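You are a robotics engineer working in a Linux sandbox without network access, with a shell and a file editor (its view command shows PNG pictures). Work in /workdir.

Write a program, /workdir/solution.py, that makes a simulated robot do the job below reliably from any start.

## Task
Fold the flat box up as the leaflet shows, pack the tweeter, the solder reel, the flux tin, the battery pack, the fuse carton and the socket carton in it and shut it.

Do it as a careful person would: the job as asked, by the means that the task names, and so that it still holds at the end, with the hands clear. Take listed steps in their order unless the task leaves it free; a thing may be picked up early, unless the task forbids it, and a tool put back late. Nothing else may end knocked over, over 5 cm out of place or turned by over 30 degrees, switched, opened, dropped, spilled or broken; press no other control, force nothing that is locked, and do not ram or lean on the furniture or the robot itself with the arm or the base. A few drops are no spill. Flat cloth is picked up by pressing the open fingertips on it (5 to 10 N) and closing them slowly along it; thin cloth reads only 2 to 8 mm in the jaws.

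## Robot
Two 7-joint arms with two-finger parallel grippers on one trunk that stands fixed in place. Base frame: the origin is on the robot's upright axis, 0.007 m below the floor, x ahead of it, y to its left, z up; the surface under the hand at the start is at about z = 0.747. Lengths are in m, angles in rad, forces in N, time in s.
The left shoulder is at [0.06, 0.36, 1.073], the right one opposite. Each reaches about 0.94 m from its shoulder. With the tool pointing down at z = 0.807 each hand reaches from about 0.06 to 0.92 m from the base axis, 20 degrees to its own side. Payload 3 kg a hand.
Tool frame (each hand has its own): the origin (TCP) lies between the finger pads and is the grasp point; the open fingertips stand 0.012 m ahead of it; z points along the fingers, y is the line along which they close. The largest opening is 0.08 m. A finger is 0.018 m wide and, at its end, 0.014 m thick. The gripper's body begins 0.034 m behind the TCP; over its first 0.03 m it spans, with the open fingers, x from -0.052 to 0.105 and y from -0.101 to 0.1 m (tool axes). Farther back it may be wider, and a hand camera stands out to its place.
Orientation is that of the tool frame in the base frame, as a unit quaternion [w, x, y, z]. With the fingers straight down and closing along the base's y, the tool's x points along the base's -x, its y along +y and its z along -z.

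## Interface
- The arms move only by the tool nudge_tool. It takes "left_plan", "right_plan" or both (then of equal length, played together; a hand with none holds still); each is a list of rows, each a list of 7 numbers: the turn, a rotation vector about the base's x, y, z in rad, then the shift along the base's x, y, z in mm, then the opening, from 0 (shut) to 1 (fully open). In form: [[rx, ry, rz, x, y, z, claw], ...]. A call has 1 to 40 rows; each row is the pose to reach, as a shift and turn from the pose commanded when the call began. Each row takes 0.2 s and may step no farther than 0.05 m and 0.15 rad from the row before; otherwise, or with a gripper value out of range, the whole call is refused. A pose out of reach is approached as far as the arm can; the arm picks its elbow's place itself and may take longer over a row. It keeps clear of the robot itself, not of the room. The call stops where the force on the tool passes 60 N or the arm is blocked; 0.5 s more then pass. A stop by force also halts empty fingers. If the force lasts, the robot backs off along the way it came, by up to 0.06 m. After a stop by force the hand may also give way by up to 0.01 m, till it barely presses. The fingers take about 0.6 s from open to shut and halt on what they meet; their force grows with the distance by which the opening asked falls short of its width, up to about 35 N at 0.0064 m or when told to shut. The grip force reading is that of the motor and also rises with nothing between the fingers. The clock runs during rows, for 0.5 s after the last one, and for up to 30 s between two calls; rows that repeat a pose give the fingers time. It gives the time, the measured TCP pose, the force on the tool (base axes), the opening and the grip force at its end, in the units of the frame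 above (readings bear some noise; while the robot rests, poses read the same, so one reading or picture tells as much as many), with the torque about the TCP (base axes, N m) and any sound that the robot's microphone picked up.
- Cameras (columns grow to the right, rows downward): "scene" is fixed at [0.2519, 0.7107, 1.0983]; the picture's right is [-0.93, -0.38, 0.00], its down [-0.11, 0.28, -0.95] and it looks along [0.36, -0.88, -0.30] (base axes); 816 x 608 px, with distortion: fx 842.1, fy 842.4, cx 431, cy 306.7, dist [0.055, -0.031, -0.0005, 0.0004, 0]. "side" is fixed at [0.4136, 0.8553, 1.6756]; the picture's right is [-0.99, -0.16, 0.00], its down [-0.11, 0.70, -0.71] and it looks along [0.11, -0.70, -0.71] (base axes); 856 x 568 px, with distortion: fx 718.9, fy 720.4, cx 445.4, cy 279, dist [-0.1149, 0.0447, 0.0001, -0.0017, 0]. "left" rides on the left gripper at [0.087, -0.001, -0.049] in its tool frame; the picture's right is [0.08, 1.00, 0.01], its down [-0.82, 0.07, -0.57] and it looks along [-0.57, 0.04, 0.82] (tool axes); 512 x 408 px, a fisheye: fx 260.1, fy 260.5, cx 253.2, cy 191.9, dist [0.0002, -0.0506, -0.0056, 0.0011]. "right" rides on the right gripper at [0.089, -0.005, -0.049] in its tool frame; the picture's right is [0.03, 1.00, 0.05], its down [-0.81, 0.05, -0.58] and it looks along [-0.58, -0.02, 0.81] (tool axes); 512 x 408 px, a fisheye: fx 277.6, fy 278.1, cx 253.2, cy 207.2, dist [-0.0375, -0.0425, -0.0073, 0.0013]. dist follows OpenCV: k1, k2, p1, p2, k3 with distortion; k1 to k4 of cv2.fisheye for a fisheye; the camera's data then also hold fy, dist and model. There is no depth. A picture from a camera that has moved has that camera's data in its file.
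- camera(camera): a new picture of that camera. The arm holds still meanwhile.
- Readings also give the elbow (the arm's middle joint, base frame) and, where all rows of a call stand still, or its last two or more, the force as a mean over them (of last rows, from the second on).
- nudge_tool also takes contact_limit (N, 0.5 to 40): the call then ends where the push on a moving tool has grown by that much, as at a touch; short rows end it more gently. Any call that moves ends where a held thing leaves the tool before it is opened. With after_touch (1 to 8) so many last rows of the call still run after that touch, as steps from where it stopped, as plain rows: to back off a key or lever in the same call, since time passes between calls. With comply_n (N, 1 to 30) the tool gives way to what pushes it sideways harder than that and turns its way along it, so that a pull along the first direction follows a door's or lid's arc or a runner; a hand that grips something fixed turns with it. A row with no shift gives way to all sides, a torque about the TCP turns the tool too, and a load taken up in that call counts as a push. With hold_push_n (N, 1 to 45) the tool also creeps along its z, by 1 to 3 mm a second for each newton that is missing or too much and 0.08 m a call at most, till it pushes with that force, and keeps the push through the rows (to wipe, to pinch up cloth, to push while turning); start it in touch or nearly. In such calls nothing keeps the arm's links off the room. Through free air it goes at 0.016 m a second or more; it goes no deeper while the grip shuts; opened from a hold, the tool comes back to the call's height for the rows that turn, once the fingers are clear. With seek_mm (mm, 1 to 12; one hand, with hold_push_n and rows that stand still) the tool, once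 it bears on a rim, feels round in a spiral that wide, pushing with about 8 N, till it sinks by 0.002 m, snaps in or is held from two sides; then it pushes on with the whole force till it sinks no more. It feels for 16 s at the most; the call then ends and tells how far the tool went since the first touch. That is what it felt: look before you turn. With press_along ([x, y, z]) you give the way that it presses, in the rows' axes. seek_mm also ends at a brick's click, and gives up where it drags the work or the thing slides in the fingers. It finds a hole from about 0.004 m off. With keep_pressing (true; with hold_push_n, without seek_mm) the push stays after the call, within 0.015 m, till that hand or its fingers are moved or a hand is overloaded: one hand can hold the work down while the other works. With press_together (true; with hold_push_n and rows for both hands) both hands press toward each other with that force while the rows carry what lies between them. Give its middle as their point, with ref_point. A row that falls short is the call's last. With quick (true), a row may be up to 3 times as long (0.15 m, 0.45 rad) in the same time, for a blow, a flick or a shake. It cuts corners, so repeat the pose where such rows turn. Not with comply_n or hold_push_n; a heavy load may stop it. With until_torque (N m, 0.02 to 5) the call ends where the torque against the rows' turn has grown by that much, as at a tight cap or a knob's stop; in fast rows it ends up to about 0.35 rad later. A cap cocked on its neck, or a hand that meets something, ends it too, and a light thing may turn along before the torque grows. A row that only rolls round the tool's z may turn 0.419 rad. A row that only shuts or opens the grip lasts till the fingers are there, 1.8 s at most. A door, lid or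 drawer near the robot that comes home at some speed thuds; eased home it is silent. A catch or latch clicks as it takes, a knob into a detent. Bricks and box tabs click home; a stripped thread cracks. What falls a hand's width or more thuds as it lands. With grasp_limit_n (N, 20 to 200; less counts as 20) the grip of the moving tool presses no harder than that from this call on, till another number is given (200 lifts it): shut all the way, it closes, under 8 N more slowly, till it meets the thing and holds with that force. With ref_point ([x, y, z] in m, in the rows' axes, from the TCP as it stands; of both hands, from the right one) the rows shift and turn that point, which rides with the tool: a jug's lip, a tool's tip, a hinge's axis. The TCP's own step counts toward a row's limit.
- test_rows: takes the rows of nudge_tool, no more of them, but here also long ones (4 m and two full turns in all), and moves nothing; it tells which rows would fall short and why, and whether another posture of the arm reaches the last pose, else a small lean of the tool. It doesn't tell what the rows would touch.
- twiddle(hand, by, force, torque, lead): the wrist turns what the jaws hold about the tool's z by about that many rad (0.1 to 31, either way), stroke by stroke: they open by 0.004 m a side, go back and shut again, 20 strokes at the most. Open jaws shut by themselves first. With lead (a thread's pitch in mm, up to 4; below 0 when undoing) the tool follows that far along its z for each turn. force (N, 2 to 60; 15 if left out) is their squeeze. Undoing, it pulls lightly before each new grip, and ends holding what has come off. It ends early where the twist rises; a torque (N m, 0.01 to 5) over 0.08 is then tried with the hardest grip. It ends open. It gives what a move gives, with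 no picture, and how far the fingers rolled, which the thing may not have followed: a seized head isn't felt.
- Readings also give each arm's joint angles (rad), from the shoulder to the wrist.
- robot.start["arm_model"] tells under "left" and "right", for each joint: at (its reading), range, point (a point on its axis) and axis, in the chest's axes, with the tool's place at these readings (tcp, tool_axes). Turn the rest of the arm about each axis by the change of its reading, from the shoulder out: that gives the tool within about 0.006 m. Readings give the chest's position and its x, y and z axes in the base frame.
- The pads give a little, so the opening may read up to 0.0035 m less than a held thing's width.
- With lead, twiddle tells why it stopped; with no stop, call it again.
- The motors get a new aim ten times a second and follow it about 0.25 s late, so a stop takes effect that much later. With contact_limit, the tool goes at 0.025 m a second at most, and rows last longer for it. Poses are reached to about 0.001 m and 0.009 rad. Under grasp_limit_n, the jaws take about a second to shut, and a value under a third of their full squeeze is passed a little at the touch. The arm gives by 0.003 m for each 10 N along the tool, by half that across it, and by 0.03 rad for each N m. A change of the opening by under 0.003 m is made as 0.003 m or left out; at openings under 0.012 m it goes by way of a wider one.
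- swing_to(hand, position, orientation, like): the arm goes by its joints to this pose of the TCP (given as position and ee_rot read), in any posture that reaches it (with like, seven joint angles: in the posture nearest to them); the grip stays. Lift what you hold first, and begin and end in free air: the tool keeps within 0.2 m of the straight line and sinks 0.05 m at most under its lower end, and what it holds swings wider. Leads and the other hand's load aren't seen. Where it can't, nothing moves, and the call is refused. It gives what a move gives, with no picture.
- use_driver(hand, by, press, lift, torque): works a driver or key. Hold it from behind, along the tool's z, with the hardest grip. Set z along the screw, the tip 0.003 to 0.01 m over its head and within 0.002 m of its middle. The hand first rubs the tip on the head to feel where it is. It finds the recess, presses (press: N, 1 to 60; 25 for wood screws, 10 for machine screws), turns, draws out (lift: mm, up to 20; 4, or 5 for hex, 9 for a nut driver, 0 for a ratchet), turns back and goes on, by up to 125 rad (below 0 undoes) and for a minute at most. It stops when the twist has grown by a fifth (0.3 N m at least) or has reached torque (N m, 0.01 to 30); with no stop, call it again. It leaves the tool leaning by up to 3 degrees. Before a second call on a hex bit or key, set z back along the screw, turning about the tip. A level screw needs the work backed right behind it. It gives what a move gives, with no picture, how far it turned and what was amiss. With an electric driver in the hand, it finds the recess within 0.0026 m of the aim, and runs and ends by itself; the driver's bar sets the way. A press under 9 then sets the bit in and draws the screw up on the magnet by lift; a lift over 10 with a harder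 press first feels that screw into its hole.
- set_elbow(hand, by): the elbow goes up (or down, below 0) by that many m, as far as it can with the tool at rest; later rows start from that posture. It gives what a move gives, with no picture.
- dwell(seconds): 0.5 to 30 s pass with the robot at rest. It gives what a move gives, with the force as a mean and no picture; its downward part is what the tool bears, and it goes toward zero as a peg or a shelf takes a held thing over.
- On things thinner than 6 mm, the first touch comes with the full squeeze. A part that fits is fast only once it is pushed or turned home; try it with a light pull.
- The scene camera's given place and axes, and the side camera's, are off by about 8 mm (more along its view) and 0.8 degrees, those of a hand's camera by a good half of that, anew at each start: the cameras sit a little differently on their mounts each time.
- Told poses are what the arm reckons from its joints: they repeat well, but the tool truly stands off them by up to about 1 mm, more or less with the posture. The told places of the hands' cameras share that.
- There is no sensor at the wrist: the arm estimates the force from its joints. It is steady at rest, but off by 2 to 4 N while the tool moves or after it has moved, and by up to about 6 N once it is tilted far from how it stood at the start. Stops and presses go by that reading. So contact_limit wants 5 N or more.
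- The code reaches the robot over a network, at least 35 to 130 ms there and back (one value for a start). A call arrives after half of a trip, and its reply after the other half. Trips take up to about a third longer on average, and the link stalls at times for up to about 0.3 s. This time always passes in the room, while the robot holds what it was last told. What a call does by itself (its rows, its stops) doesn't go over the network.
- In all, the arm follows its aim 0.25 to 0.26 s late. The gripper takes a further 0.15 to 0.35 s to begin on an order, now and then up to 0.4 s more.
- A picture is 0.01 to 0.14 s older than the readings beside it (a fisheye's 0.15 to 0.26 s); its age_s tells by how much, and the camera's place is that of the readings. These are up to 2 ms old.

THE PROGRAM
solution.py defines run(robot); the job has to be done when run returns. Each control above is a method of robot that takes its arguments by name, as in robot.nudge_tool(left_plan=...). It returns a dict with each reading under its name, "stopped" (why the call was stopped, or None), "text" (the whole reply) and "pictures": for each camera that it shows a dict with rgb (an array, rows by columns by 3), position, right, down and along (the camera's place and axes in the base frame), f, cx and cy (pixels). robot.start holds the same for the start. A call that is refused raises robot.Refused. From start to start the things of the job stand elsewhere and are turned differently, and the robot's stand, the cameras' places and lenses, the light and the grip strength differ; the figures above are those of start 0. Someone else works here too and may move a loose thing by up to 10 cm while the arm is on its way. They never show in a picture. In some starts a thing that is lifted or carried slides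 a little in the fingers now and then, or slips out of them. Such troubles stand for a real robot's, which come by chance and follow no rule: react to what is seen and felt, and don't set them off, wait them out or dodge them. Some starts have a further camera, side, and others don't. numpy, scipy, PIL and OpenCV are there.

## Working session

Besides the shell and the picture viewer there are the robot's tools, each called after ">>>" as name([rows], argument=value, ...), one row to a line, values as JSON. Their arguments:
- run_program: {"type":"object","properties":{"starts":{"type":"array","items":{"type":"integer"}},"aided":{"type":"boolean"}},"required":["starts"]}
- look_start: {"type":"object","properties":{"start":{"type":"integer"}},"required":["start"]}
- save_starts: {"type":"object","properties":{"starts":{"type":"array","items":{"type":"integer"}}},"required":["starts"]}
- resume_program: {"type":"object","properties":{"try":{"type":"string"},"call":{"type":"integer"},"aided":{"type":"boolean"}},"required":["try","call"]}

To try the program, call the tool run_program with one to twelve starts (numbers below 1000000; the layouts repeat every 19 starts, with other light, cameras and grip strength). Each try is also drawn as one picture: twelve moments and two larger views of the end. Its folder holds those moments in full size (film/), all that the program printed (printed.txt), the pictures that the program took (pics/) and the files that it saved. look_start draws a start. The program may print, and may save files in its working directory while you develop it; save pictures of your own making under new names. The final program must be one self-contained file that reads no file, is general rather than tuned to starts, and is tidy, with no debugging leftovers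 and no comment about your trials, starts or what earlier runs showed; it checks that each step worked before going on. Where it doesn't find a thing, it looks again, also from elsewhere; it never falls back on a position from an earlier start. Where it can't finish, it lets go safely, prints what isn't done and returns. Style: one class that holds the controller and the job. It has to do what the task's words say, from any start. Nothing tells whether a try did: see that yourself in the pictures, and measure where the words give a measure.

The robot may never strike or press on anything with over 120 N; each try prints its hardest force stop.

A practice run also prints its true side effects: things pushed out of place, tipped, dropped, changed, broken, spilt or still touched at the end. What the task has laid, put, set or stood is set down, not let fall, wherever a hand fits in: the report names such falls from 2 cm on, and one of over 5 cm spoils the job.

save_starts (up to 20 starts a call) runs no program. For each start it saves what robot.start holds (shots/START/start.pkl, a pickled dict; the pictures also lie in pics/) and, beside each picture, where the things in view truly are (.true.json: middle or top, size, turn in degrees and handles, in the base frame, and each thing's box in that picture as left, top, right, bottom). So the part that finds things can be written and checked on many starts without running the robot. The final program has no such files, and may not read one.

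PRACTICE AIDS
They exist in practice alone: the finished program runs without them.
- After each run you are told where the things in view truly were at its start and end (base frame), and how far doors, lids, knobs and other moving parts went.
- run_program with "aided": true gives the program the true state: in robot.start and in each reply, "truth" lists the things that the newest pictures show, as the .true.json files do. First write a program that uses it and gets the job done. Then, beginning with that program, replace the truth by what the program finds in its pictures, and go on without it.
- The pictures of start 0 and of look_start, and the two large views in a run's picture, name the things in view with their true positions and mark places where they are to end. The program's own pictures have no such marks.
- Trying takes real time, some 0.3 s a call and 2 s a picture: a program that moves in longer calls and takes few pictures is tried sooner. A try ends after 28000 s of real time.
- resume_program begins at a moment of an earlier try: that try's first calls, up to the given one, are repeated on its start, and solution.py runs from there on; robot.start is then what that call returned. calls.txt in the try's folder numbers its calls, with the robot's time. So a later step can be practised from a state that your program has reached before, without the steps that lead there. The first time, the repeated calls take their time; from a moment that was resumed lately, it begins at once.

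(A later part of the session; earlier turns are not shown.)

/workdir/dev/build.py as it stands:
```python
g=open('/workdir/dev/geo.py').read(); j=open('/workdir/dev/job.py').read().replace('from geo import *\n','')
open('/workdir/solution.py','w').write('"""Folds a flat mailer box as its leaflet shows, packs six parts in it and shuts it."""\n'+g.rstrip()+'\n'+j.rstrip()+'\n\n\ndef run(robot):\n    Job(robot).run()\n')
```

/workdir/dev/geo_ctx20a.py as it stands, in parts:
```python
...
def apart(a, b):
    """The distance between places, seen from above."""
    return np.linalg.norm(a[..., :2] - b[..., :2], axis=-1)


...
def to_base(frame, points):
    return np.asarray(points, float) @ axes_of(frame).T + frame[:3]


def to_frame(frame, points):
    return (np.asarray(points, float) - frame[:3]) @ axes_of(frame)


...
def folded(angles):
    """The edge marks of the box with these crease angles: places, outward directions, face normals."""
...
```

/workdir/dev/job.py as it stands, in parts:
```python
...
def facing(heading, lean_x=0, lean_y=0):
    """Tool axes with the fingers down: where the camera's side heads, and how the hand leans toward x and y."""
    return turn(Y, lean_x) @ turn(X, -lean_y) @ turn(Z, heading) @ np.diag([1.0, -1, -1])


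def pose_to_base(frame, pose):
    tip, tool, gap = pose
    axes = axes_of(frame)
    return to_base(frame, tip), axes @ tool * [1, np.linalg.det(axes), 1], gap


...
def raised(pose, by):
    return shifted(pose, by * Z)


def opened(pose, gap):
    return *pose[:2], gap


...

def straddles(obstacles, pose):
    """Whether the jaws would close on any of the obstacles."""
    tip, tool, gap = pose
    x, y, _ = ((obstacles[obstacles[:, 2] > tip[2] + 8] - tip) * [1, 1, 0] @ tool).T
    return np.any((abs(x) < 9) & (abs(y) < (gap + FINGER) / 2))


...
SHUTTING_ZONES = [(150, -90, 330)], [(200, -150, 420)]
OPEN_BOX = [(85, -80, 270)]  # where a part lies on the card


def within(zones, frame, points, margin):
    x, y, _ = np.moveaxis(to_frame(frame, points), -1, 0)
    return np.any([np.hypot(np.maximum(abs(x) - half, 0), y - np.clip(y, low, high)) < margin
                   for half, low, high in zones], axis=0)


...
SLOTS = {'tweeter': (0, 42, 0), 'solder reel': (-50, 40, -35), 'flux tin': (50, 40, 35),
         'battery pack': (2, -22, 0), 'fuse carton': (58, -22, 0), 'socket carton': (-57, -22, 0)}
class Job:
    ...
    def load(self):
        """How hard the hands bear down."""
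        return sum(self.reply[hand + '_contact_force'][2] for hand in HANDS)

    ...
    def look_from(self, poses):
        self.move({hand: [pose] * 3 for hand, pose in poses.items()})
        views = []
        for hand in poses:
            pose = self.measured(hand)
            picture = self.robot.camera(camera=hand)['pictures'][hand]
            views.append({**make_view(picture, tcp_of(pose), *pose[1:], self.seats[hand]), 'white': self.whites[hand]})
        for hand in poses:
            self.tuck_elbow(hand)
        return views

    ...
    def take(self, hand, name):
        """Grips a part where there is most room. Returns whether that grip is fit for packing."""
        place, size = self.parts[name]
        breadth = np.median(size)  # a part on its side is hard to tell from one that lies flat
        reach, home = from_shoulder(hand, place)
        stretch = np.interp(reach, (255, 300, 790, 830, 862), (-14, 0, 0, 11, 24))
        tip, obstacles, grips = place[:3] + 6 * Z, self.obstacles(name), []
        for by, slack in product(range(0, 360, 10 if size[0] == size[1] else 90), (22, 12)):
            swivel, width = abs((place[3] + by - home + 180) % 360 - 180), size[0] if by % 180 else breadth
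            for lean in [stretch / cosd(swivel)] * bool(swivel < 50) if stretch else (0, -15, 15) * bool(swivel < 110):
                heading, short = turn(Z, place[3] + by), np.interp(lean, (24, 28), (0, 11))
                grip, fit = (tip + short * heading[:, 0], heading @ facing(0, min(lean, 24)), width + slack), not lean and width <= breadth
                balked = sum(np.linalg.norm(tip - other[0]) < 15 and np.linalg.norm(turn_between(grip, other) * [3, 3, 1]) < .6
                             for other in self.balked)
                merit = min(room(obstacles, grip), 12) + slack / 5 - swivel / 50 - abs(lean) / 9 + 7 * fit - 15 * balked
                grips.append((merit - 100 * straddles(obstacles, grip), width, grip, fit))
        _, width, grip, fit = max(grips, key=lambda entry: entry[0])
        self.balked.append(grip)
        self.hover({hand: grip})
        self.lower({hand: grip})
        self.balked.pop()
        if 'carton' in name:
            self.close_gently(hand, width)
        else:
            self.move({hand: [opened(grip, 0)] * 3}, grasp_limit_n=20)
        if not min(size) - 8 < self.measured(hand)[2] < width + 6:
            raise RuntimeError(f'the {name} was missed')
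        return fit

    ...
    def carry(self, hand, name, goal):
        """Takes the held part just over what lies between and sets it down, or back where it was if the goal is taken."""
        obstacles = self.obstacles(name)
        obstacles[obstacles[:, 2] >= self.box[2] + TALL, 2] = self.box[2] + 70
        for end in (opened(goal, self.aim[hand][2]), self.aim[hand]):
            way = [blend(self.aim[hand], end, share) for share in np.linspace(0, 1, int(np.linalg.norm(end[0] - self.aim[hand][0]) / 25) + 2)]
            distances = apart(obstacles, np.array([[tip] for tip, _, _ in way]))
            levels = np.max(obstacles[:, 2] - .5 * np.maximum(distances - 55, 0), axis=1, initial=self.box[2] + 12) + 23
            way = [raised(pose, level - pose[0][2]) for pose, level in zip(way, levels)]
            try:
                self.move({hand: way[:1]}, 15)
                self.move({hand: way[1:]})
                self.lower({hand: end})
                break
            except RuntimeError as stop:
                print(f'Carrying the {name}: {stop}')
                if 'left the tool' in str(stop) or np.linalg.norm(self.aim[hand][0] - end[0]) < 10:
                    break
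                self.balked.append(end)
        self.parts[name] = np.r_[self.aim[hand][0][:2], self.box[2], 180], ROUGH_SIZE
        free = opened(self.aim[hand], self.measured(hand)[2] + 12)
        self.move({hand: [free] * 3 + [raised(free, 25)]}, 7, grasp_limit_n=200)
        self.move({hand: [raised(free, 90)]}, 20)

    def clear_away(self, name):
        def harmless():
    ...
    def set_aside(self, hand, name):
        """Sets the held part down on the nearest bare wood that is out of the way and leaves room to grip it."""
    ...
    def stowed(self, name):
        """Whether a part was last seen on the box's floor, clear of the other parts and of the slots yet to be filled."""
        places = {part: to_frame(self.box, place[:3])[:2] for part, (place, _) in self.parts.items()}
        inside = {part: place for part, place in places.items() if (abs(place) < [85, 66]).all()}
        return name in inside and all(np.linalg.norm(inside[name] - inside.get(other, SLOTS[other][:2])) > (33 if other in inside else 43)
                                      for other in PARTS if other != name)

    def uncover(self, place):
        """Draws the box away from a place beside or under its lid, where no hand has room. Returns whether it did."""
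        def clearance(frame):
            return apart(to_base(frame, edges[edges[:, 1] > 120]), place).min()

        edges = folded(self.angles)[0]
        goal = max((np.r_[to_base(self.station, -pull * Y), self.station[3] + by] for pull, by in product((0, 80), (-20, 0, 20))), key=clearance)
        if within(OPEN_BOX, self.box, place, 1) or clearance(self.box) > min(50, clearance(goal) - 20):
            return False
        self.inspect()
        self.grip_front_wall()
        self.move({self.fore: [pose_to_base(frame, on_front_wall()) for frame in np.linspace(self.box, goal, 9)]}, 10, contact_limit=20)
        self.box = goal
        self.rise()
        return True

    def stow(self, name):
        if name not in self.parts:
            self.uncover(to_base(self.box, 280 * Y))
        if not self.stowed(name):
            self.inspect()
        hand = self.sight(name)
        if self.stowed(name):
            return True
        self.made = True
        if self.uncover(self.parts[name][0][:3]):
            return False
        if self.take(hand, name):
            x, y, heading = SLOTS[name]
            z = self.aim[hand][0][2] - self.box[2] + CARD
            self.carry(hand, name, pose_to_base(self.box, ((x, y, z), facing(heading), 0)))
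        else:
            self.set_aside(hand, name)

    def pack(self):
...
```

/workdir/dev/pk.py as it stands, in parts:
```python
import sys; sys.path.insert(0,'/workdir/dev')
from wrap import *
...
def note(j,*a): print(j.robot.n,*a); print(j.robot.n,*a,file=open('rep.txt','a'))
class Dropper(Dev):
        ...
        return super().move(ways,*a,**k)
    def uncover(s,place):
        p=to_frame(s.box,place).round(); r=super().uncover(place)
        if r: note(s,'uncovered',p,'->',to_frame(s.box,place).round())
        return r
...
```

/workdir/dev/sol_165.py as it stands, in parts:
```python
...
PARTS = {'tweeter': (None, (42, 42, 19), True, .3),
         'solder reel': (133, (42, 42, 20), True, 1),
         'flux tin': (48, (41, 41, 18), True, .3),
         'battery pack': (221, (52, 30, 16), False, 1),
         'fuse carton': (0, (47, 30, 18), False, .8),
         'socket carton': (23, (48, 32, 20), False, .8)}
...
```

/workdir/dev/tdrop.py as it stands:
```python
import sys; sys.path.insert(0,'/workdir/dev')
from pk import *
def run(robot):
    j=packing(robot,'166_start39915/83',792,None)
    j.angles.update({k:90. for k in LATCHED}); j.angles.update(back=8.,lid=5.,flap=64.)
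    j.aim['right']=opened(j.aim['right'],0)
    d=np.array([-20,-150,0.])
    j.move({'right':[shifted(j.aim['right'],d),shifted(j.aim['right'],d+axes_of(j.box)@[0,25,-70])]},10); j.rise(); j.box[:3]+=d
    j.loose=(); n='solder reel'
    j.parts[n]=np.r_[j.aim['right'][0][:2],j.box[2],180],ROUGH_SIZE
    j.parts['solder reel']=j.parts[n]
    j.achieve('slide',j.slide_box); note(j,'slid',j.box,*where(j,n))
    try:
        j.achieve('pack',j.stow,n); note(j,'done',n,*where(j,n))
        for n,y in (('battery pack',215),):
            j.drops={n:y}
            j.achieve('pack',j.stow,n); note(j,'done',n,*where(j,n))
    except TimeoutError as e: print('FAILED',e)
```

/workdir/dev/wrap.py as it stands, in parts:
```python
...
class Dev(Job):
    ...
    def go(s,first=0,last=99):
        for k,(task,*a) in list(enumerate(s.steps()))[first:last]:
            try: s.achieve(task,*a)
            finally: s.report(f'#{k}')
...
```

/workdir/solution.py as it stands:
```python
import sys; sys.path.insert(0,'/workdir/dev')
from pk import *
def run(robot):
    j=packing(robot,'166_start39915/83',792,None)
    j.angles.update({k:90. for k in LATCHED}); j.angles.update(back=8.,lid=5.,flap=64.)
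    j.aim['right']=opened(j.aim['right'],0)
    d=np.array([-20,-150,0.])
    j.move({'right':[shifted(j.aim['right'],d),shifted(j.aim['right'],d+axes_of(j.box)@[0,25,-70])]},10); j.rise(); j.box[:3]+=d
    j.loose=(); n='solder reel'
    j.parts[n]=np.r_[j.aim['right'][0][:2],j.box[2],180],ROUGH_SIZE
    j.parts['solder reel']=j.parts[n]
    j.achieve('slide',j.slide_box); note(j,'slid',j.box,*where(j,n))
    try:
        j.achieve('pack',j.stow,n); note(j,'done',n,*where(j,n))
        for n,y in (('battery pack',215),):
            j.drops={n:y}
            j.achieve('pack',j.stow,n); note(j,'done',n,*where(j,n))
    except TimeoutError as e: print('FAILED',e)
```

>>> resume_program(try="165_start39915", call=792, aided=true)

```text
start 39915: the program ran to its end; ended at 2218 s after 624 calls; force stops 1, the hardest at 69 N; side effects: none; picture: runs/169_start39915/film.png
truly, at the start (base frame, m): flat box middle [0.625, -0.066, 0.749], turned -172.0 degrees; tweeter middle [0.507, 0.227, 0.757], turned -139.0 degrees; flat box inside top [0.626, -0.068, 0.75], turned -172.0 degrees; solder reel middle [0.694, -0.443, 0.758], turned 102.0 degrees; flux tin middle [0.763, 0.136, 0.756], turned -8.0 degrees; battery pack middle [0.554, -0.494, 0.756], turned 16.0 degrees; fuse carton middle [0.66, 0.265, 0.756], turned 53.0 degrees; socket carton middle [0.5, -0.303, 0.757], turned 67.0 degrees; flat box lid flap middle [0.667, -0.361, 0.749], turned to 0.0 degrees (shut 90.0, open 0.0); flat box inner wall middle [0.604, 0.088, 0.749], turned to 0.0 degrees (shut 90.0, open 0.0); flat box right lid wing middle [0.546, -0.285, 0.749], turned to 0.0 degrees (shut 90.0, open 0.0); flat box wall top middle [0.607, 0.063, 0.749], turned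 to -0.0 degrees (shut 90.0, open 0.0); flat box right front ear middle [0.493, 0.023, 0.749], turned to -0.0 degrees (shut 90.0, open 0.0); flat box front wall middle [0.611, 0.037, 0.749], turned to -0.0 degrees (shut 90.0, open 0.0); flat box lid middle [0.654, -0.267, 0.749], turned to 0.0 degrees (shut 90.0, open 0.0); flat box right back ear middle [0.522, -0.185, 0.749], turned to 0.0 degrees (shut 90.0, open 0.0)
truly, at the end (base frame, m): flat box middle [0.535, 0.03, 0.749], turned -179.0 degrees; tweeter middle [0.536, -0.001, 0.76], turned -121.0 degrees; flat box inside top [0.535, 0.028, 0.75], turned -179.0 degrees; flux tin middle [0.837, 0.123, 0.756], turned 47.0 degrees; battery pack middle [0.554, -0.494, 0.756], turned 16.0 degrees; fuse carton middle [0.724, 0.354, 0.756], turned 63.0 degrees; socket carton middle [0.636, -0.535, 0.757], turned -17.0 degrees; flat box lid flap middle [0.542, -0.247, 0.813], turned to 64.5 degrees (shut 90.0, open 0.0); flat box wall top middle [0.533, 0.108, 0.794], turned to 84.7 degrees (shut 90.0, open 0.0); flat box right lid wing middle [0.437, -0.172, 0.788], turned to 50.6 degrees (shut 90.0, open 0.0); flat box lid middle [0.54, -0.17, 0.775], turned to 7.9 degrees (shut 90.0, open 0.0); flat box front wall middle [0.533, 0.112, 0.771], turned to 89.4 degrees (shut 90.0, open 0.0); flat box inner wall middle [0.533, 0.104, 0.772], turned to 94.4 degrees (shut 90.0, open 0.0); flat box left lid wing middle [0.641, -0.167, 0.789], turned to 58.1 degrees (shut 90.0, open 0.0); flat box right back ear middle [0.465, -0.05, 0.772], turned to 91.1 degrees (shut 90.0, open 0.0); flat box back wall middle [0.537, -0.074, 0.752], turned to 7.3 degrees (shut 90.0, open 0.0)
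truly, parts that move: flat box lid flap turns from 90 (shut) to 0 (open) degrees: 0 at the start, 0 to 74.2 on the way, 64.5 at the end; flat box inner wall turns from 90 (shut) to 0 (open) degrees: 0 at the start, 0 to 95.4 on the way, 94.4 at the end; flat box right lid wing turns from 90 (shut) to 0 (open) degrees: 0 at the start, 0 to 50.6 on the way, 50.6 at the end; flat box wall top turns from 90 (shut) to 0 (open) degrees: -0 at the start, -0 to 88.2 on the way, 84.7 at the end; flat box right front ear turns from 90 (shut) to 0 (open) degrees: -0 at the start, -0 to 89.6 on the way, 89.6 at the end; flat box front wall turns from 90 (shut) to 0 (open) degrees: -0 at the start, -0 to 89.5 on the way, 89.4 at the end; flat box lid turns from 90 (shut) to 0 (open) degrees: 0 at the start, 0 to 18.8 on the way, 7.9 at the end; flat box right back ear turns from 90 (shut) to 0 (open) degrees: 0 at the start, 0 to 91.4 on the way, 91.1 at the end
{'flap': 74, 'inner': 0, 'wing+': 51, 'top': 0, 'front ear+': 0, 'front': 0, 'lid': 19, 'back ear+': 91, 'side+': 0, 'back': 11, 'wing-': 58, 'back ear-': 90, 'front ear-': 0, 'side-': 0}
[682.  256.  747.2 153. ]
810 slid [536.9  29.7 747.2 181.3] [  1. 214.  11.] 180
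Setback in pack: the solder reel was not found
929 uncovered [ -0. 280.   0.] -> [ -4. 360.   0.]
971 uncovered [ -2. 293.   0.] -> [ -5. 213.   0.]
Setback in pack: the solder reel was not found
1095 uncovered [ -0. 280.   0.] -> [  0. 360.   0.]
1136 uncovered [ -5. 293.   0.] -> [ -6. 213.   0.]
Setback in pack: the solder reel was not found
1261 uncovered [ -0. 280.   0.] -> [ -1. 360.   0.]
1301 uncovered [ -4. 294.   0.] -> [ -5. 213.   0.]
Setback in pack: the solder reel was not found
FAILED pack
```

```bash
cd /workdir && python - <<'E'
p='dev/job.py'; s=open(p).read()
def rep(a,b):
    global s
    assert s.count(a)==1,(a,s.count(a)); s=s.replace(a,b)
rep('''OPEN_BOX = [(85, -80, 270)]  # where a part lies on the card
''','''LID_ZONES, CARD_ZONES = [(116, 130, 290)], [(85, -80, 268)]  # what the open lid covers, and where a part lies on the card
''')
rep('''def within(zones, frame, points, margin):
    x, y, _ = np.moveaxis(to_frame(frame, points), -1, 0)
    return np.any([np.hypot(np.maximum(abs(x) - half, 0), y - np.clip(y, low, high)) < margin
                   for half, low, high in zones], axis=0)
''','''def outside(zones, frame, points):
    """How far these points lie outside the zones."""
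    x, y, _ = np.moveaxis(to_frame(frame, points), -1, 0)
    return np.min([np.hypot(np.maximum(abs(x) - half, 0), y - np.clip(y, low, high)) for half, low, high in zones], axis=0)


def within(zones, frame, points, margin):
    return outside(zones, frame, points) < margin
''')
rep('''        def clearance(frame):
            return apart(to_base(frame, edges[edges[:, 1] > 120]), place).min()

        edges = folded(self.angles)[0]
        goal = max((np.r_[to_base(self.station, -pull * Y), self.station[3] + by] for pull, by in product((0, 80), (-20, 0, 20))), key=clearance)
        if within(OPEN_BOX, self.box, place, 1) or clearance(self.box) > min(50, clearance(goal) - 20):
''','''        def clearance(frame):
            return min(outside(LID_ZONES, frame, place), wanted)

        goal = max((np.r_[to_base(self.station, -pull * Y), self.station[3] + by] for pull, by in product((0, 70, 140), (0, -20, 20))), key=clearance)
        if within(CARD_ZONES, self.box, place, 1) or clearance(self.box) > clearance(goal) - 20:
''')
rep("def uncover(self, place):","def uncover(self, place, wanted=60):")
rep("self.uncover(to_base(self.box, 280 * Y))","self.uncover(to_base(self.box, 280 * Y), 120)")
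open(p,'w').write(s)
p='dev/pk.py'; s=open(p).read()
s=s.replace("def uncover(s,place):","def uncover(s,place,*a):").replace("super().uncover(place)","super().uncover(place,*a)")
open(p,'w').write(s)
p='dev/tdrop.py'; s=open(p).read()
s=s.replace("""    try:
""","""    del j.parts[n]
    try:
""").replace("(('battery pack',215),)","(('battery pack',215),('socket carton',300))")
open(p,'w').write(s)
E
cp dev/tdrop.py solution.py
```

```text
(no output)
```

>>> resume_program(try="165_start39915", call=792, aided=true)

```text
start 39915: the program ran to its end; ended at 1831 s after 241 calls; force stops 1, the hardest at 69 N; side effects: none; picture: runs/170_start39915/film.png
truly, at the start (base frame, m): flat box middle [0.625, -0.066, 0.749], turned -172.0 degrees; tweeter middle [0.507, 0.227, 0.757], turned -139.0 degrees; flat box inside top [0.626, -0.068, 0.75], turned -172.0 degrees; solder reel middle [0.694, -0.443, 0.758], turned 102.0 degrees; flux tin middle [0.763, 0.136, 0.756], turned -8.0 degrees; battery pack middle [0.554, -0.494, 0.756], turned 16.0 degrees; fuse carton middle [0.66, 0.265, 0.756], turned 53.0 degrees; socket carton middle [0.5, -0.303, 0.757], turned 67.0 degrees; flat box lid flap middle [0.667, -0.361, 0.749], turned to 0.0 degrees (shut 90.0, open 0.0); flat box inner wall middle [0.604, 0.088, 0.749], turned to 0.0 degrees (shut 90.0, open 0.0); flat box right lid wing middle [0.546, -0.285, 0.749], turned to 0.0 degrees (shut 90.0, open 0.0); flat box wall top middle [0.607, 0.063, 0.749], turned to -0.0 degrees (shut 90.0, open 0.0); flat box right front ear middle [0.493, 0.023, 0.749], turned to -0.0 degrees (shut 90.0, open 0.0); flat box front wall middle [0.611, 0.037, 0.749], turned to -0.0 degrees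 (shut 90.0, open 0.0); flat box lid middle [0.654, -0.267, 0.749], turned to 0.0 degrees (shut 90.0, open 0.0); flat box right back ear middle [0.522, -0.185, 0.749], turned to 0.0 degrees (shut 90.0, open 0.0)
truly, at the end (base frame, m): flat box middle [0.534, 0.17, 0.749], turned -179.0 degrees; tweeter middle [0.537, 0.151, 0.76], turned -124.0 degrees; flat box inside top [0.534, 0.169, 0.75], turned -179.0 degrees; solder reel middle [0.583, 0.134, 0.761], turned -22.0 degrees; flux tin middle [0.791, 0.182, 0.756], turned -14.0 degrees; battery pack middle [0.538, -0.045, 0.759], turned 0.0 degrees; fuse carton middle [0.724, 0.354, 0.756], turned 63.0 degrees; socket carton middle [0.636, -0.535, 0.757], turned -17.0 degrees; flat box lid middle [0.538, -0.033, 0.749], turned to 0.0 degrees (shut 90.0, open 0.0); flat box lid flap middle [0.54, -0.12, 0.764], turned to 54.2 degrees (shut 90.0, open 0.0); flat box left lid wing middle [0.639, -0.034, 0.763], turned to 58.0 degrees (shut 90.0, open 0.0); flat box right lid wing middle [0.435, -0.038, 0.762], turned to 50.4 degrees (shut 90.0, open 0.0); flat box back wall middle [0.536, 0.066, 0.749], turned to -0.0 degrees (shut 90.0, open 0.0); flat box left back ear middle [0.607, 0.094, 0.772], turned to 90.1 degrees (shut 90.0, open 0.0); flat box right back ear middle [0.464, 0.091, 0.772], turned to 91.1 degrees (shut 90.0, open 0.0); flat box right side middle [0.437, 0.168, 0.771], turned to 89.1 degrees (shut 90.0, open 0.0)
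truly, parts that move: flat box lid flap turns from 90 (shut) to 0 (open) degrees: 0 at the start, 0 to 74.2 on the way, 54.2 at the end; flat box inner wall turns from 90 (shut) to 0 (open) degrees: 0 at the start, 0 to 93.2 on the way, 92.4 at the end; flat box right lid wing turns from 90 (shut) to 0 (open) degrees: 0 at the start, 0 to 50.6 on the way, 50.4 at the end; flat box wall top turns from 90 (shut) to 0 (open) degrees: -0 at the start, -0 to 88.1 on the way, 86.7 at the end; flat box right front ear turns from 90 (shut) to 0 (open) degrees: -0 at the start, -0 to 89.6 on the way, 89.6 at the end; flat box front wall turns from 90 (shut) to 0 (open) degrees: -0 at the start, -0 to 89.5 on the way, 89.4 at the end; flat box lid turns from 90 (shut) to 0 (open) degrees: 0 at the start, 0 to 18.8 on the way, 0 at the end; flat box right back ear turns from 90 (shut) to 0 (open) degrees: 0 at the start, 0 to 91.4 on the way, 91.1 at the end
{'flap': 74, 'inner': 0, 'wing+': 51, 'top': 0, 'front ear+': 0, 'front': 0, 'lid': 19, 'back ear+': 91, 'side+': 0, 'back': 11, 'wing-': 58, 'back ear-': 90, 'front ear-': 0, 'side-': 0}
[682.  256.  747.2 153. ]
809 slid [533.5  30.6 747.2 182.4] [-3. 60. 11.] 180
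817 uncovered [ -0. 280.   0.] -> [ -6. 419.   0.]
846 take solder reel [ 22. 296.] true [ -1. 200.  11.] 180 b[1. 1. 2.] y0 
Carrying the solder reel: stopped in row 9 (right hand): the held thing left the tool; the commanded pose is now the measured one
864 take solder reel [-51. 436.] true [ 23. 298. 134.] 180 b[1. 1. 2.] y-0 
880 done solder reel [-48.  39.  14.] 180
891 take battery pack [ -9. 665.] true [ -8. 665.   9.] 0 b[1. 1. 2.] y-0 
897 DROP at [ -1. 174. 115.]
Carrying the battery pack: left the tool
909 take battery pack [  1. 224.] true [  2. 227.  12.] 0 b[0. 1. 2.] y0 
Carrying the battery pack: stopped in row 6 (right hand): the force on the tool changed by as much as was asked; the commanded pose now lies on the row's line, as far along as the tool got
930 take battery pack [  1. 222.] true [  2. 224.  12.] 0 b[ 1. -0.  2.] y0 
Carrying the battery pack: stopped in row 6 (right hand): the force on the tool changed by as much as was asked; the commanded pose now lies on the row's line, as far along as the tool got
952 take battery pack [  0. 220.] true [  2. 222.  12.] 0 b[ 0. -0.  2.] y0 
Carrying the battery pack: stopped in row 6 (right hand): the force on the tool changed by as much as was asked; the commanded pose now lies on the row's line, as far along as the tool got
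974 take battery pack [  1. 218.] true [  2. 220.  12.] 0 b[1. 0. 2.] y0 
Carrying the battery pack: stopped in row 6 (right hand): the force on the tool changed by as much as was asked; the commanded pose now lies on the row's line, as far along as the tool got
996 take battery pack [ -0. 217.] true [  2. 219.  12.] 0 b[1. 0. 2.] y0 
Carrying the battery pack: stopped in row 6 (right hand): the force on the tool changed by as much as was asked; the commanded pose now lies on the row's line, as far along as the tool got
1018 take battery pack [ -0. 215.] true [  1. 217.  12.] 0 b[1. 0. 2.] y0 
Carrying the battery pack: stopped in row 6 (right hand): the force on the tool changed by as much as was asked; the commanded pose now lies on the row's line, as far along as the tool got
FAILED pack
```

```bash
cd /workdir && python - <<'E'
p='dev/job.py'; s=open(p).read()
def rep(a,b):
    global s
    assert s.count(a)==1,(a,s.count(a)); s=s.replace(a,b)
rep('''def straddles(obstacles, pose):
    """Whether the jaws would close on any of the obstacles."""
    tip, tool, gap = pose
    x, y, _ = ((obstacles[obstacles[:, 2] > tip[2] + 8] - tip) * [1, 1, 0] @ tool).T
''','''def straddles(edges, pose):
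    """Whether the jaws would close on a panel that stands up to any of these points."""
    tip, tool, gap = pose
    x, y, _ = ((edges[edges[:, 2] > tip[2] + 12] - tip) * [1, 1, 0] @ tool).T
''')
rep('''                grips.append((merit - 100 * straddles(obstacles, grip), width, grip, fit))
''','''                if not straddles(edges, grip):
                    grips.append((merit, width, grip, fit))
        if not grips:
            raise RuntimeError(f'there is no room to grip the {name}')
''')
rep('''self.obstacles(name), []
''','''self.obstacles(name), []
        edges = to_base(self.box, folded(self.angles)[0])
''')
rep('''        goal = max((np.r_[to_base(self.station, -pull * Y), self.station[3] + by] for pull, by in product((0, 70, 140), (0, -20, 20))), key=clearance)
''','''        goal = max((np.r_[to_base(self.station, -pull * Y), self.station[3] + by]
                    for by, pull in product((0, -20, 20, -35, 35), (0, 70, 140))), key=clearance)
''')
rep('''        """Takes the held part just over what lies between and sets it down, or back where it was if the goal is taken."""
        obstacles = self.obstacles(name)
''','''        """Takes the held part just over what lies between and sets it down. If the goal is taken, it puts the part back and returns True."""
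        obstacles, taken = self.obstacles(name), False
''')
rep('''                self.balked.append(end)
''','''                self.balked.append(end)
                taken = True
''')
rep('''        self.move({hand: [raised(free, 90)]}, 20)
''','''        self.move({hand: [raised(free, 90)]}, 20)
        return taken
''')
rep('''            self.carry(hand, name, pose_to_base(self.box, ((x, y, z), facing(heading), 0)))
        else:
            self.set_aside(hand, name)
''','''            return self.carry(hand, name, pose_to_base(self.box, ((x, y, z), facing(heading), 0)))
        self.set_aside(hand, name)
''')
rep('''    def stow(self, name):
''','''    def stow(self, name):
        """Puts a part in its slot. A lost one may be under the lid; one whose slot is taken waits till the box has been tidied."""
''')
rep('''        places = {part: to_frame(self.box, place[:3])[:2] for part, (place, _) in self.parts.items()}
''','''        def clear_of(other):
            own, slot = np.array([SLOTS[name], SLOTS[other]])
            return apart(inside[name], inside[other]) > 33 if other in inside else apart(inside[name], slot) > min(apart(own, slot) - 7, 51)

        places = {part: to_frame(self.box, place[:3])[:2] for part, (place, _) in self.parts.items()}
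''')
rep('''        return name in inside and all(np.linalg.norm(inside[name] - inside.get(other, SLOTS[other][:2])) > (33 if other in inside else 43)
                                      for other in PARTS if other != name)
''','''        return name in inside and all(clear_of(other) for other in PARTS if other != name)
''')
open(p,'w').write(s)
E
python dev/build.py && python -m py_compile solution.py && cp solution.py dev/sol_171.py && diff dev/sol_165.py dev/sol_171.py
cat >> dev/pk.py <<'E'
class Dropper2(Dropper):
    """drops at a random distance from the slot"""
    def carry(s,hand,name,goal):
        s.cut=None; d=apart(s.aim[hand][0],goal[0]); y=to_frame(s.box,s.aim[hand][0])[1]
        if s.clicks and abs(to_frame(s.box,goal[0])[:2]).max()<70 and name not in s.dropped:
            if y>200 and len(s.dropped)<3: s.dist=s.rng.uniform(.55,1)*min(d-30,400); s.dropped.append(name)
            elif y<=200 and not s.fored and s.rng.random()<.4: s.dist=s.rng.uniform(20,150); s.dropped.append(name); s.fored=True
        try: return Dev.carry(s,hand,name,goal)
        finally: s.dist=None
    def move(s,ways,*a,**k):
        if s.robot.n>1650: raise KeyError('budget')
        if getattr(s,'dist',None) is not None and len(ways)==1:
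            (h,w),=ways.items()
            if len(w)>3:
                i=next(i for i,p in enumerate(w) if apart(p[0],w[-1][0])<s.dist); s.dist=None
                i=max(0,i-2)
                Dev.move(s,{h:w[:i]+[opened(p,62) for p in w[i:i+4]]},*a,grasp_limit_n=200,**k)
                note(s,'DROP at',to_frame(s.box,s.aim[h][0]).round())
                raise RuntimeError('left the tool')
        return Dev.move(s,ways,*a,**k)
    def take(s,hand,name):
        return (Dropper if name in s.dropped else Dev).take(s,hand,name)
E
cat > dev/tdrop2.py <<'E'
import sys; sys.path.insert(0,'/workdir/dev')
from pk import *
def run(robot):
    j=Dropper2(robot); j.dropped=[]; j.fored=False
    j.rng=np.random.default_rng(int(np.sum(robot.start['pictures']['scene']['rgb'],dtype=np.int64)))
    try: j.go(0); print('DONE')
    except (RuntimeError,TimeoutError,KeyError) as e: print('FAILED',repr(e))
E
python - <<'E'
import pickle
s=pickle.load(open('/workdir/shots/0/start.pkl','rb')); print(list(s['pictures']), type(s['pictures']['scene']['rgb']))
E
cp dev/tdrop2.py solution.py
```

```text
589a590,596
> def straddles(edges, pose):
>     """Whether the jaws would close on a panel that stands up to any of these points."""
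>     tip, tool, gap = pose
>     x, y, _ = ((edges[edges[:, 2] > tip[2] + 12] - tip) * [1, 1, 0] @ tool).T
>     return np.any((abs(x) < 9) & (abs(y) < (gap + FINGER) / 2))
> 
> 
614a622
> LID_ZONES, CARD_ZONES = [(116, 130, 290)], [(85, -80, 268)]  # what the open lid covers, and where a part lies on the card
617c625,626
< def within(zones, frame, points, margin):
---
> def outside(zones, frame, points):
>     """How far these points lie outside the zones."""
619,620c628,632
<     return np.any([np.hypot(np.maximum(abs(x) - half, 0), y - np.clip(y, low, high)) < margin
<                    for half, low, high in zones], axis=0)
---
>     return np.min([np.hypot(np.maximum(abs(x) - half, 0), y - np.clip(y, low, high)) for half, low, high in zones], axis=0)
> 
> 
> def within(zones, frame, points, margin):
>     return outside(zones, frame, points) < margin
922a935
>         edges = to_base(self.box, folded(self.angles)[0])
931c944,947
<                 grips.append((merit, width, grip, fit))
---
>                 if not straddles(edges, grip):
>                     grips.append((merit, width, grip, fit))
>         if not grips:
>             raise RuntimeError(f'there is no room to grip the {name}')
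966,967c982,983
<         """Takes the held part just over what lies between and sets it down, or back where it was if the goal is taken."""
<         obstacles = self.obstacles(name)
---
>         """Takes the held part just over what lies between and sets it down. If the goal is taken, it puts the part back and returns True."""
>         obstacles, taken = self.obstacles(name), False
983a1000
>                 taken = True
987a1005
>         return taken
1337a1356,1359
>         def clear_of(other):
>             own, slot = np.array([SLOTS[name], SLOTS[other]])
>             return apart(inside[name], inside[other]) > 33 if other in inside else apart(inside[name], slot) > min(apart(own, slot) - 7, 51)
> 
1340,1341c1362,1378
<         return name in inside and all(np.linalg.norm(inside[name] - inside.get(other, SLOTS[other][:2])) > (33 if other in inside else 43)
<                                       for other in PARTS if other != name)
---
>         return name in inside and all(clear_of(other) for other in PARTS if other != name)
> 
>     def uncover(self, place, wanted=60):
>         """Draws the box away from a place beside or under its lid, where no hand has room. Returns whether it did."""
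>         def clearance(frame):
>             return min(outside(LID_ZONES, frame, place), wanted)
> 
>         goal = max((np.r_[to_base(self.station, -pull * Y), self.station[3] + by]
>                     for by, pull in product((0, -20, 20, -35, 35), (0, 70, 140))), key=clearance)
>         if within(CARD_ZONES, self.box, place, 1) or clearance(self.box) > clearance(goal) - 20:
>             return False
>         self.inspect()
>         self.grip_front_wall()
>         self.move({self.fore: [pose_to_base(frame, on_front_wall()) for frame in np.linspace(self.box, goal, 9)]}, 10, contact_limit=20)
>         self.box = goal
>         self.rise()
>         return True
1343a1381,1383
>         """Puts a part in its slot. A lost one may be under the lid; one whose slot is taken waits till the box has been tidied."""
>         if name not in self.parts:
>             self.uncover(to_base(self.box, 280 * Y), 120)
1349a1390,1391
>         if self.uncover(self.parts[name][0][:3]):
>             return False
1353,1355c1395,1396
<             self.carry(hand, name, pose_to_base(self.box, ((x, y, z), facing(heading), 0)))
<         else:
<             self.set_aside(hand, name)
---
>             return self.carry(hand, name, pose_to_base(self.box, ((x, y, z), facing(heading), 0)))
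>         self.set_aside(hand, name)
['scene', 'right', 'left', 'side'] <class 'numpy.ndarray'>
```

>>> run_program(starts=[43700,43701,43702,43705,43708,43711,43715,43704,43713,43734], aided=true)

```text
start 43700: the program ran to its end; ended at 3111 s after 1654 calls; force stops 0; side effects: none; picture: runs/171_start43700/film.png
truly, at the start (base frame, m): flat box middle [0.524, 0.015, 0.748], turned 165.0 degrees; tweeter middle [0.661, -0.309, 0.758], turned 138.0 degrees; flat box inside top [0.524, 0.013, 0.75], turned 165.0 degrees; solder reel middle [0.635, 0.259, 0.757], turned -100.0 degrees; flux tin middle [0.458, 0.216, 0.756], turned -141.0 degrees; battery pack middle [0.785, 0.122, 0.755], turned -19.0 degrees; fuse carton middle [0.508, -0.397, 0.755], turned 33.0 degrees; socket carton middle [0.581, -0.432, 0.757], turned 171.0 degrees; flat box inner wall middle [0.565, 0.165, 0.748], turned to 0.0 degrees (shut 90.0, open 0.0); flat box wall top middle [0.558, 0.14, 0.748], turned to -0.0 degrees (shut 90.0, open 0.0); flat box left front ear middle [0.667, 0.087, 0.748], turned to -0.0 degrees (shut 90.0, open 0.0); flat box front wall middle [0.551, 0.115, 0.748], turned to -0.0 degrees (shut 90.0, open 0.0); flat box lid flap middle [0.447, -0.273, 0.748], turned to 0.0 degrees (shut 90.0, open 0.0); flat box left lid wing middle [0.577, -0.213, 0.748], turned to 0.0 degrees (shut 90.0, open 0.0); flat box right front ear middle [0.437, 0.149, 0.748], turned to -0.0 degrees (shut 90.0, open 0.0); blue jack plug middle [0.596, 0.397, 0.754], turned 143.0 degrees
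truly, at the end (base frame, m): flat box middle [0.557, 0.03, 0.748], turned 178.0 degrees; tweeter middle [0.555, -0.019, 0.761], turned 94.0 degrees; flat box inside top [0.557, 0.028, 0.75], turned 178.0 degrees; solder reel middle [0.605, -0.017, 0.76], turned -127.0 degrees; flux tin middle [0.505, -0.019, 0.759], turned -13.0 degrees; battery pack middle [0.555, 0.045, 0.758], turned -2.0 degrees; fuse carton middle [0.496, 0.047, 0.758], turned -3.0 degrees; socket carton middle [0.611, 0.044, 0.76], turned 179.0 degrees; flat box lid flap middle [0.551, -0.163, 0.909], turned to 57.1 degrees (shut 90.0, open 0.0); flat box lid middle [0.552, -0.133, 0.826], turned to 45.5 degrees (shut 90.0, open 0.0); flat box left lid wing middle [0.653, -0.125, 0.836], turned to 58.5 degrees (shut 90.0, open 0.0); flat box wall top middle [0.559, 0.108, 0.794], turned to 85.7 degrees (shut 90.0, open 0.0); flat box front wall middle [0.559, 0.112, 0.771], turned to 89.4 degrees (shut 90.0, open 0.0); flat box inner wall middle [0.559, 0.104, 0.772], turned to 93.3 degrees (shut 90.0, open 0.0); flat box right front ear middle [0.491, 0.11, 0.771], turned to 89.6 degrees (shut 90.0, open 0.0); flat box right lid wing middle [0.453, -0.118, 0.837], turned to 63.7 degrees (shut 90.0, open 0.0)
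truly, parts that move: flat box inner wall turns from 90 (shut) to 0 (open) degrees: 0 at the start, 0 to 109.2 on the way, 93.3 at the end; flat box wall top turns from 90 (shut) to 0 (open) degrees: -0 at the start, -0 to 98.7 on the way, 85.7 at the end; flat box left front ear turns from 90 (shut) to 0 (open) degrees: -0 at the start, -6.3 to 137.4 on the way, 89.6 at the end; flat box front wall turns from 90 (shut) to 0 (open) degrees: -0 at the start, -0 to 93.4 on the way, 89.4 at the end; flat box lid flap turns from 90 (shut) to 0 (open) degrees: 0 at the start, 0 to 112.2 on the way, 57.1 at the end; flat box left lid wing turns from 90 (shut) to 0 (open) degrees: 0 at the start, 0 to 100.8 on the way, 58.5 at the end; flat box right front ear turns from 90 (shut) to 0 (open) degrees: -0 at the start, -4.8 to 140.2 on the way, 89.6 at the end; flat box left side turns from 90 (shut) to 0 (open) degrees: 0 at the start, 0 to 140.4 on the way, 89.2 at the end
579 DROP at [-90. 187.  77.]
Carrying the tweeter: left the tool
Setback in packing the tweeter: the tweeter was not found
748 uncovered [ -0. 280.   0.] -> [226. 301.   0.]
775 take tweeter [131. 349.] true [133. 348.  11.] 0 b[1. 2. 1.] y-0 
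835 DROP at [42. 20. 71.]
Carrying the flux tin: left the tool
854 take flux tin [ 13. -46.] true [ 15. -47.  12.] 0 b[0. 2. 1.] y-0 
1090 DROP at [153. 175.  75.]
Carrying the fuse carton: left the tool
1102 take fuse carton [179. 232.] true [183. 232.   8.] 0 b[1. 1. 1.] y-0 
Setback in shutting the lid: the box is not where it was
Setback in moving the box within reach: out of reach
Setback in moving the box within reach: the box is not where it was
Setback in shutting the lid: the wings were missed
FAILED KeyError('budget')

start 43701: the program ran to its end; ended at 2270 s after 1332 calls; force stops 0; side effects: none; picture: runs/171_start43701/film.png
truly, at the start (base frame, m): flat box middle [0.558, 0.194, 0.75], turned 145.0 degrees; tweeter middle [0.531, -0.247, 0.758], turned -88.0 degrees; flat box inside top [0.557, 0.193, 0.751], turned 145.0 degrees; solder reel middle [0.562, 0.428, 0.758], turned -79.0 degrees; flux tin middle [0.453, -0.296, 0.757], turned -30.0 degrees; battery pack middle [0.378, 0.327, 0.756], turned 62.0 degrees; fuse carton middle [0.639, 0.432, 0.758], turned -68.0 degrees; socket carton middle [0.649, -0.369, 0.758], turned 143.0 degrees; flat box right front ear middle [0.521, 0.35, 0.75], turned to -0.0 degrees (shut 90.0, open 0.0); flat box right side middle [0.46, 0.262, 0.75], turned to 0.0 degrees (shut 90.0, open 0.0); flat box left lid wing middle [0.53, -0.037, 0.75], turned to 0.0 degrees (shut 90.0, open 0.0); blue jack plug middle [0.513, 0.538, 0.755], turned 147.0 degrees; flat box front wall middle [0.617, 0.28, 0.75], turned to -0.0 degrees (shut 90.0, open 0.0); flat box wall top middle [0.632, 0.301, 0.75], turned to -0.0 degrees (shut 90.0, open 0.0); flat box inner wall middle [0.646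, 0.322, 0.75], turned to 0.0 degrees (shut 90.0, open 0.0); flat box right back ear middle [0.401, 0.177, 0.75], turned to 0.0 degrees (shut 90.0, open 0.0)
truly, at the end (base frame, m): flat box middle [0.561, 0.025, 0.75], turned -174.0 degrees; tweeter middle [0.567, -0.017, 0.761], turned -102.0 degrees; flat box inside top [0.562, 0.023, 0.751], turned -174.0 degrees; solder reel middle [0.614, -0.008, 0.761], turned -116.0 degrees; flux tin middle [0.517, -0.021, 0.76], turned -99.0 degrees; battery pack middle [0.557, 0.045, 0.759], turned 6.0 degrees; fuse carton middle [0.502, 0.038, 0.761], turned -174.0 degrees; socket carton middle [0.615, 0.051, 0.761], turned -174.0 degrees; flat box lid middle [0.562, 0.018, 0.792], turned to 93.5 degrees (shut 90.0, open 0.0); flat box wall top middle [0.553, 0.103, 0.795], turned to 85.9 degrees (shut 90.0, open 0.0); flat box inner wall middle [0.554, 0.099, 0.773], turned to 93.1 degrees (shut 90.0, open 0.0); flat box lid flap middle [0.554, 0.095, 0.772], turned to 86.3 degrees (shut 90.0, open 0.0); flat box front wall middle [0.553, 0.106, 0.772], turned to 89.4 degrees (shut 90.0, open 0.0); flat box left lid wing middle [0.654, 0.03, 0.775], turned to 87.5 degrees (shut 90.0, open 0.0); flat box left front ear middle [0.621, 0.11, 0.772], turned to 89.6 degrees (shut 90.0, open 0.0); flat box right lid wing middle [0.47, 0.011, 0.775], turned to 87.6 degrees (shut 90.0, open 0.0)
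truly, parts that move: flat box right front ear turns from 90 (shut) to 0 (open) degrees: -0 at the start, -7.4 to 140.2 on the way, 89.6 at the end; flat box right side turns from 90 (shut) to 0 (open) degrees: 0 at the start, 0 to 140.6 on the way, 89.4 at the end; flat box left lid wing turns from 90 (shut) to 0 (open) degrees: 0 at the start, 0 to 105.2 on the way, 87.5 at the end; flat box front wall turns from 90 (shut) to 0 (open) degrees: -0 at the start, -0 to 93.6 on the way, 89.4 at the end; flat box wall top turns from 90 (shut) to 0 (open) degrees: -0 at the start, -0 to 98.7 on the way, 85.9 at the end; flat box inner wall turns from 90 (shut) to 0 (open) degrees: 0 at the start, 0 to 109.1 on the way, 93.1 at the end; flat box right back ear turns from 90 (shut) to 0 (open) degrees: 0 at the start, -7.5 to 158.3 on the way, 91.2 at the end; flat box left front ear turns from 90 (shut) to 0 (open) degrees: -0 at the start, -9.1 to 138.4 on the way, 89.6 at the end
627 DROP at [-152.  282.   80.]
Carrying the tweeter: left the tool
640 take tweeter [-172.  332.] true [-173.  330.    9.] 0 b[1. 1. 1.] y0 
711 DROP at [-118.  183.   77.]
Carrying the flux tin: left the tool
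725 take flux tin [-177.  215.] true [-176.  214.    8.] 0 b[1. 1. 1.] y0 
745 take flux tin [-226.  215.] true [-224.  214.    8.] 0 b[1. 1. 1.] y0 
790 DROP at [  57. -126.   71.]
Carrying the battery pack: left the tool
808 take battery pack [  80. -168.] true [  80. -167.    7.] 0 b[1. 1. 1.] y0 
830 take battery pack [  81. -226.] true [  79. -224.    7.] 0 b[1. 1. 1.] y0 
DONE

start 43702: the program ran to its end; ended at 1076 s after 598 calls; force stops 0; side effects: none; picture: runs/171_start43702/film.png
truly, at the start (base frame, m): flat box middle [0.519, -0.024, 0.74], turned -169.0 degrees; tweeter middle [0.42, 0.284, 0.749], turned -144.0 degrees; flat box inside top [0.519, -0.025, 0.741], turned -169.0 degrees; solder reel middle [0.726, 0.275, 0.748], turned -28.0 degrees; flux tin middle [0.607, 0.236, 0.747], turned -136.0 degrees; battery pack middle [0.564, -0.469, 0.746], turned -157.0 degrees; fuse carton middle [0.742, -0.351, 0.747], turned 104.0 degrees; socket carton middle [0.7, -0.451, 0.748], turned 147.0 degrees; flat box inner wall middle [0.49, 0.129, 0.74], turned to 0.0 degrees (shut 90.0, open 0.0); flat box left front ear middle [0.616, 0.103, 0.74], turned to -0.0 degrees (shut 90.0, open 0.0); flat box wall top middle [0.495, 0.104, 0.74], turned to -0.0 degrees (shut 90.0, open 0.0); flat box front wall middle [0.5, 0.079, 0.74], turned to -0.0 degrees (shut 90.0, open 0.0); flat box right lid wing middle [0.45, -0.247, 0.74], turned to 0.0 degrees (shut 90.0, open 0.0); flat box left side middle [0.636, -0.002, 0.74], turned to 0.0 degrees (shut 90.0, open 0.0); flat box lid flap middle [0.574, -0.316, 0.74], turned to 0.0 degrees (shut 90.0, open 0.0); flat box lid middle [0.557, -0.224, 0.74], turned to 0.0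 degrees (shut 90.0, open 0.0)
truly, at the end (base frame, m): flat box middle [0.507, 0.025, 0.74], turned 180.0 degrees; tweeter middle [0.42, 0.284, 0.749], turned -144.0 degrees; flat box inside top [0.507, 0.024, 0.741], turned 180.0 degrees; solder reel middle [0.726, 0.275, 0.748], turned -28.0 degrees; flux tin middle [0.607, 0.26, 0.747], turned -135.0 degrees; battery pack middle [0.564, -0.469, 0.746], turned -157.0 degrees; fuse carton middle [0.742, -0.351, 0.747], turned 104.0 degrees; socket carton middle [0.7, -0.451, 0.748], turned 147.0 degrees; flat box right lid wing middle [0.402, -0.176, 0.772], turned to 51.7 degrees (shut 90.0, open 0.0); flat box left lid wing middle [0.606, -0.178, 0.772], turned to 56.9 degrees (shut 90.0, open 0.0); flat box right back ear middle [0.435, -0.052, 0.762], turned to 91.2 degrees (shut 90.0, open 0.0); flat box lid flap middle [0.504, -0.27, 0.774], turned to 1.3 degrees (shut 90.0, open 0.0); flat box right side middle [0.41, 0.026, 0.762], turned to 89.2 degrees (shut 90.0, open 0.0); flat box lid middle [0.505, -0.176, 0.758], turned to 3.8 degrees (shut 90.0, open 0.0); flat box back wall middle [0.506, -0.079, 0.742], turned to 6.1 degrees (shut 90.0, open 0.0); flat box left back ear middle [0.577, -0.053, 0.762], turned to 90.8 degrees (shut 90.0, open 0.0)
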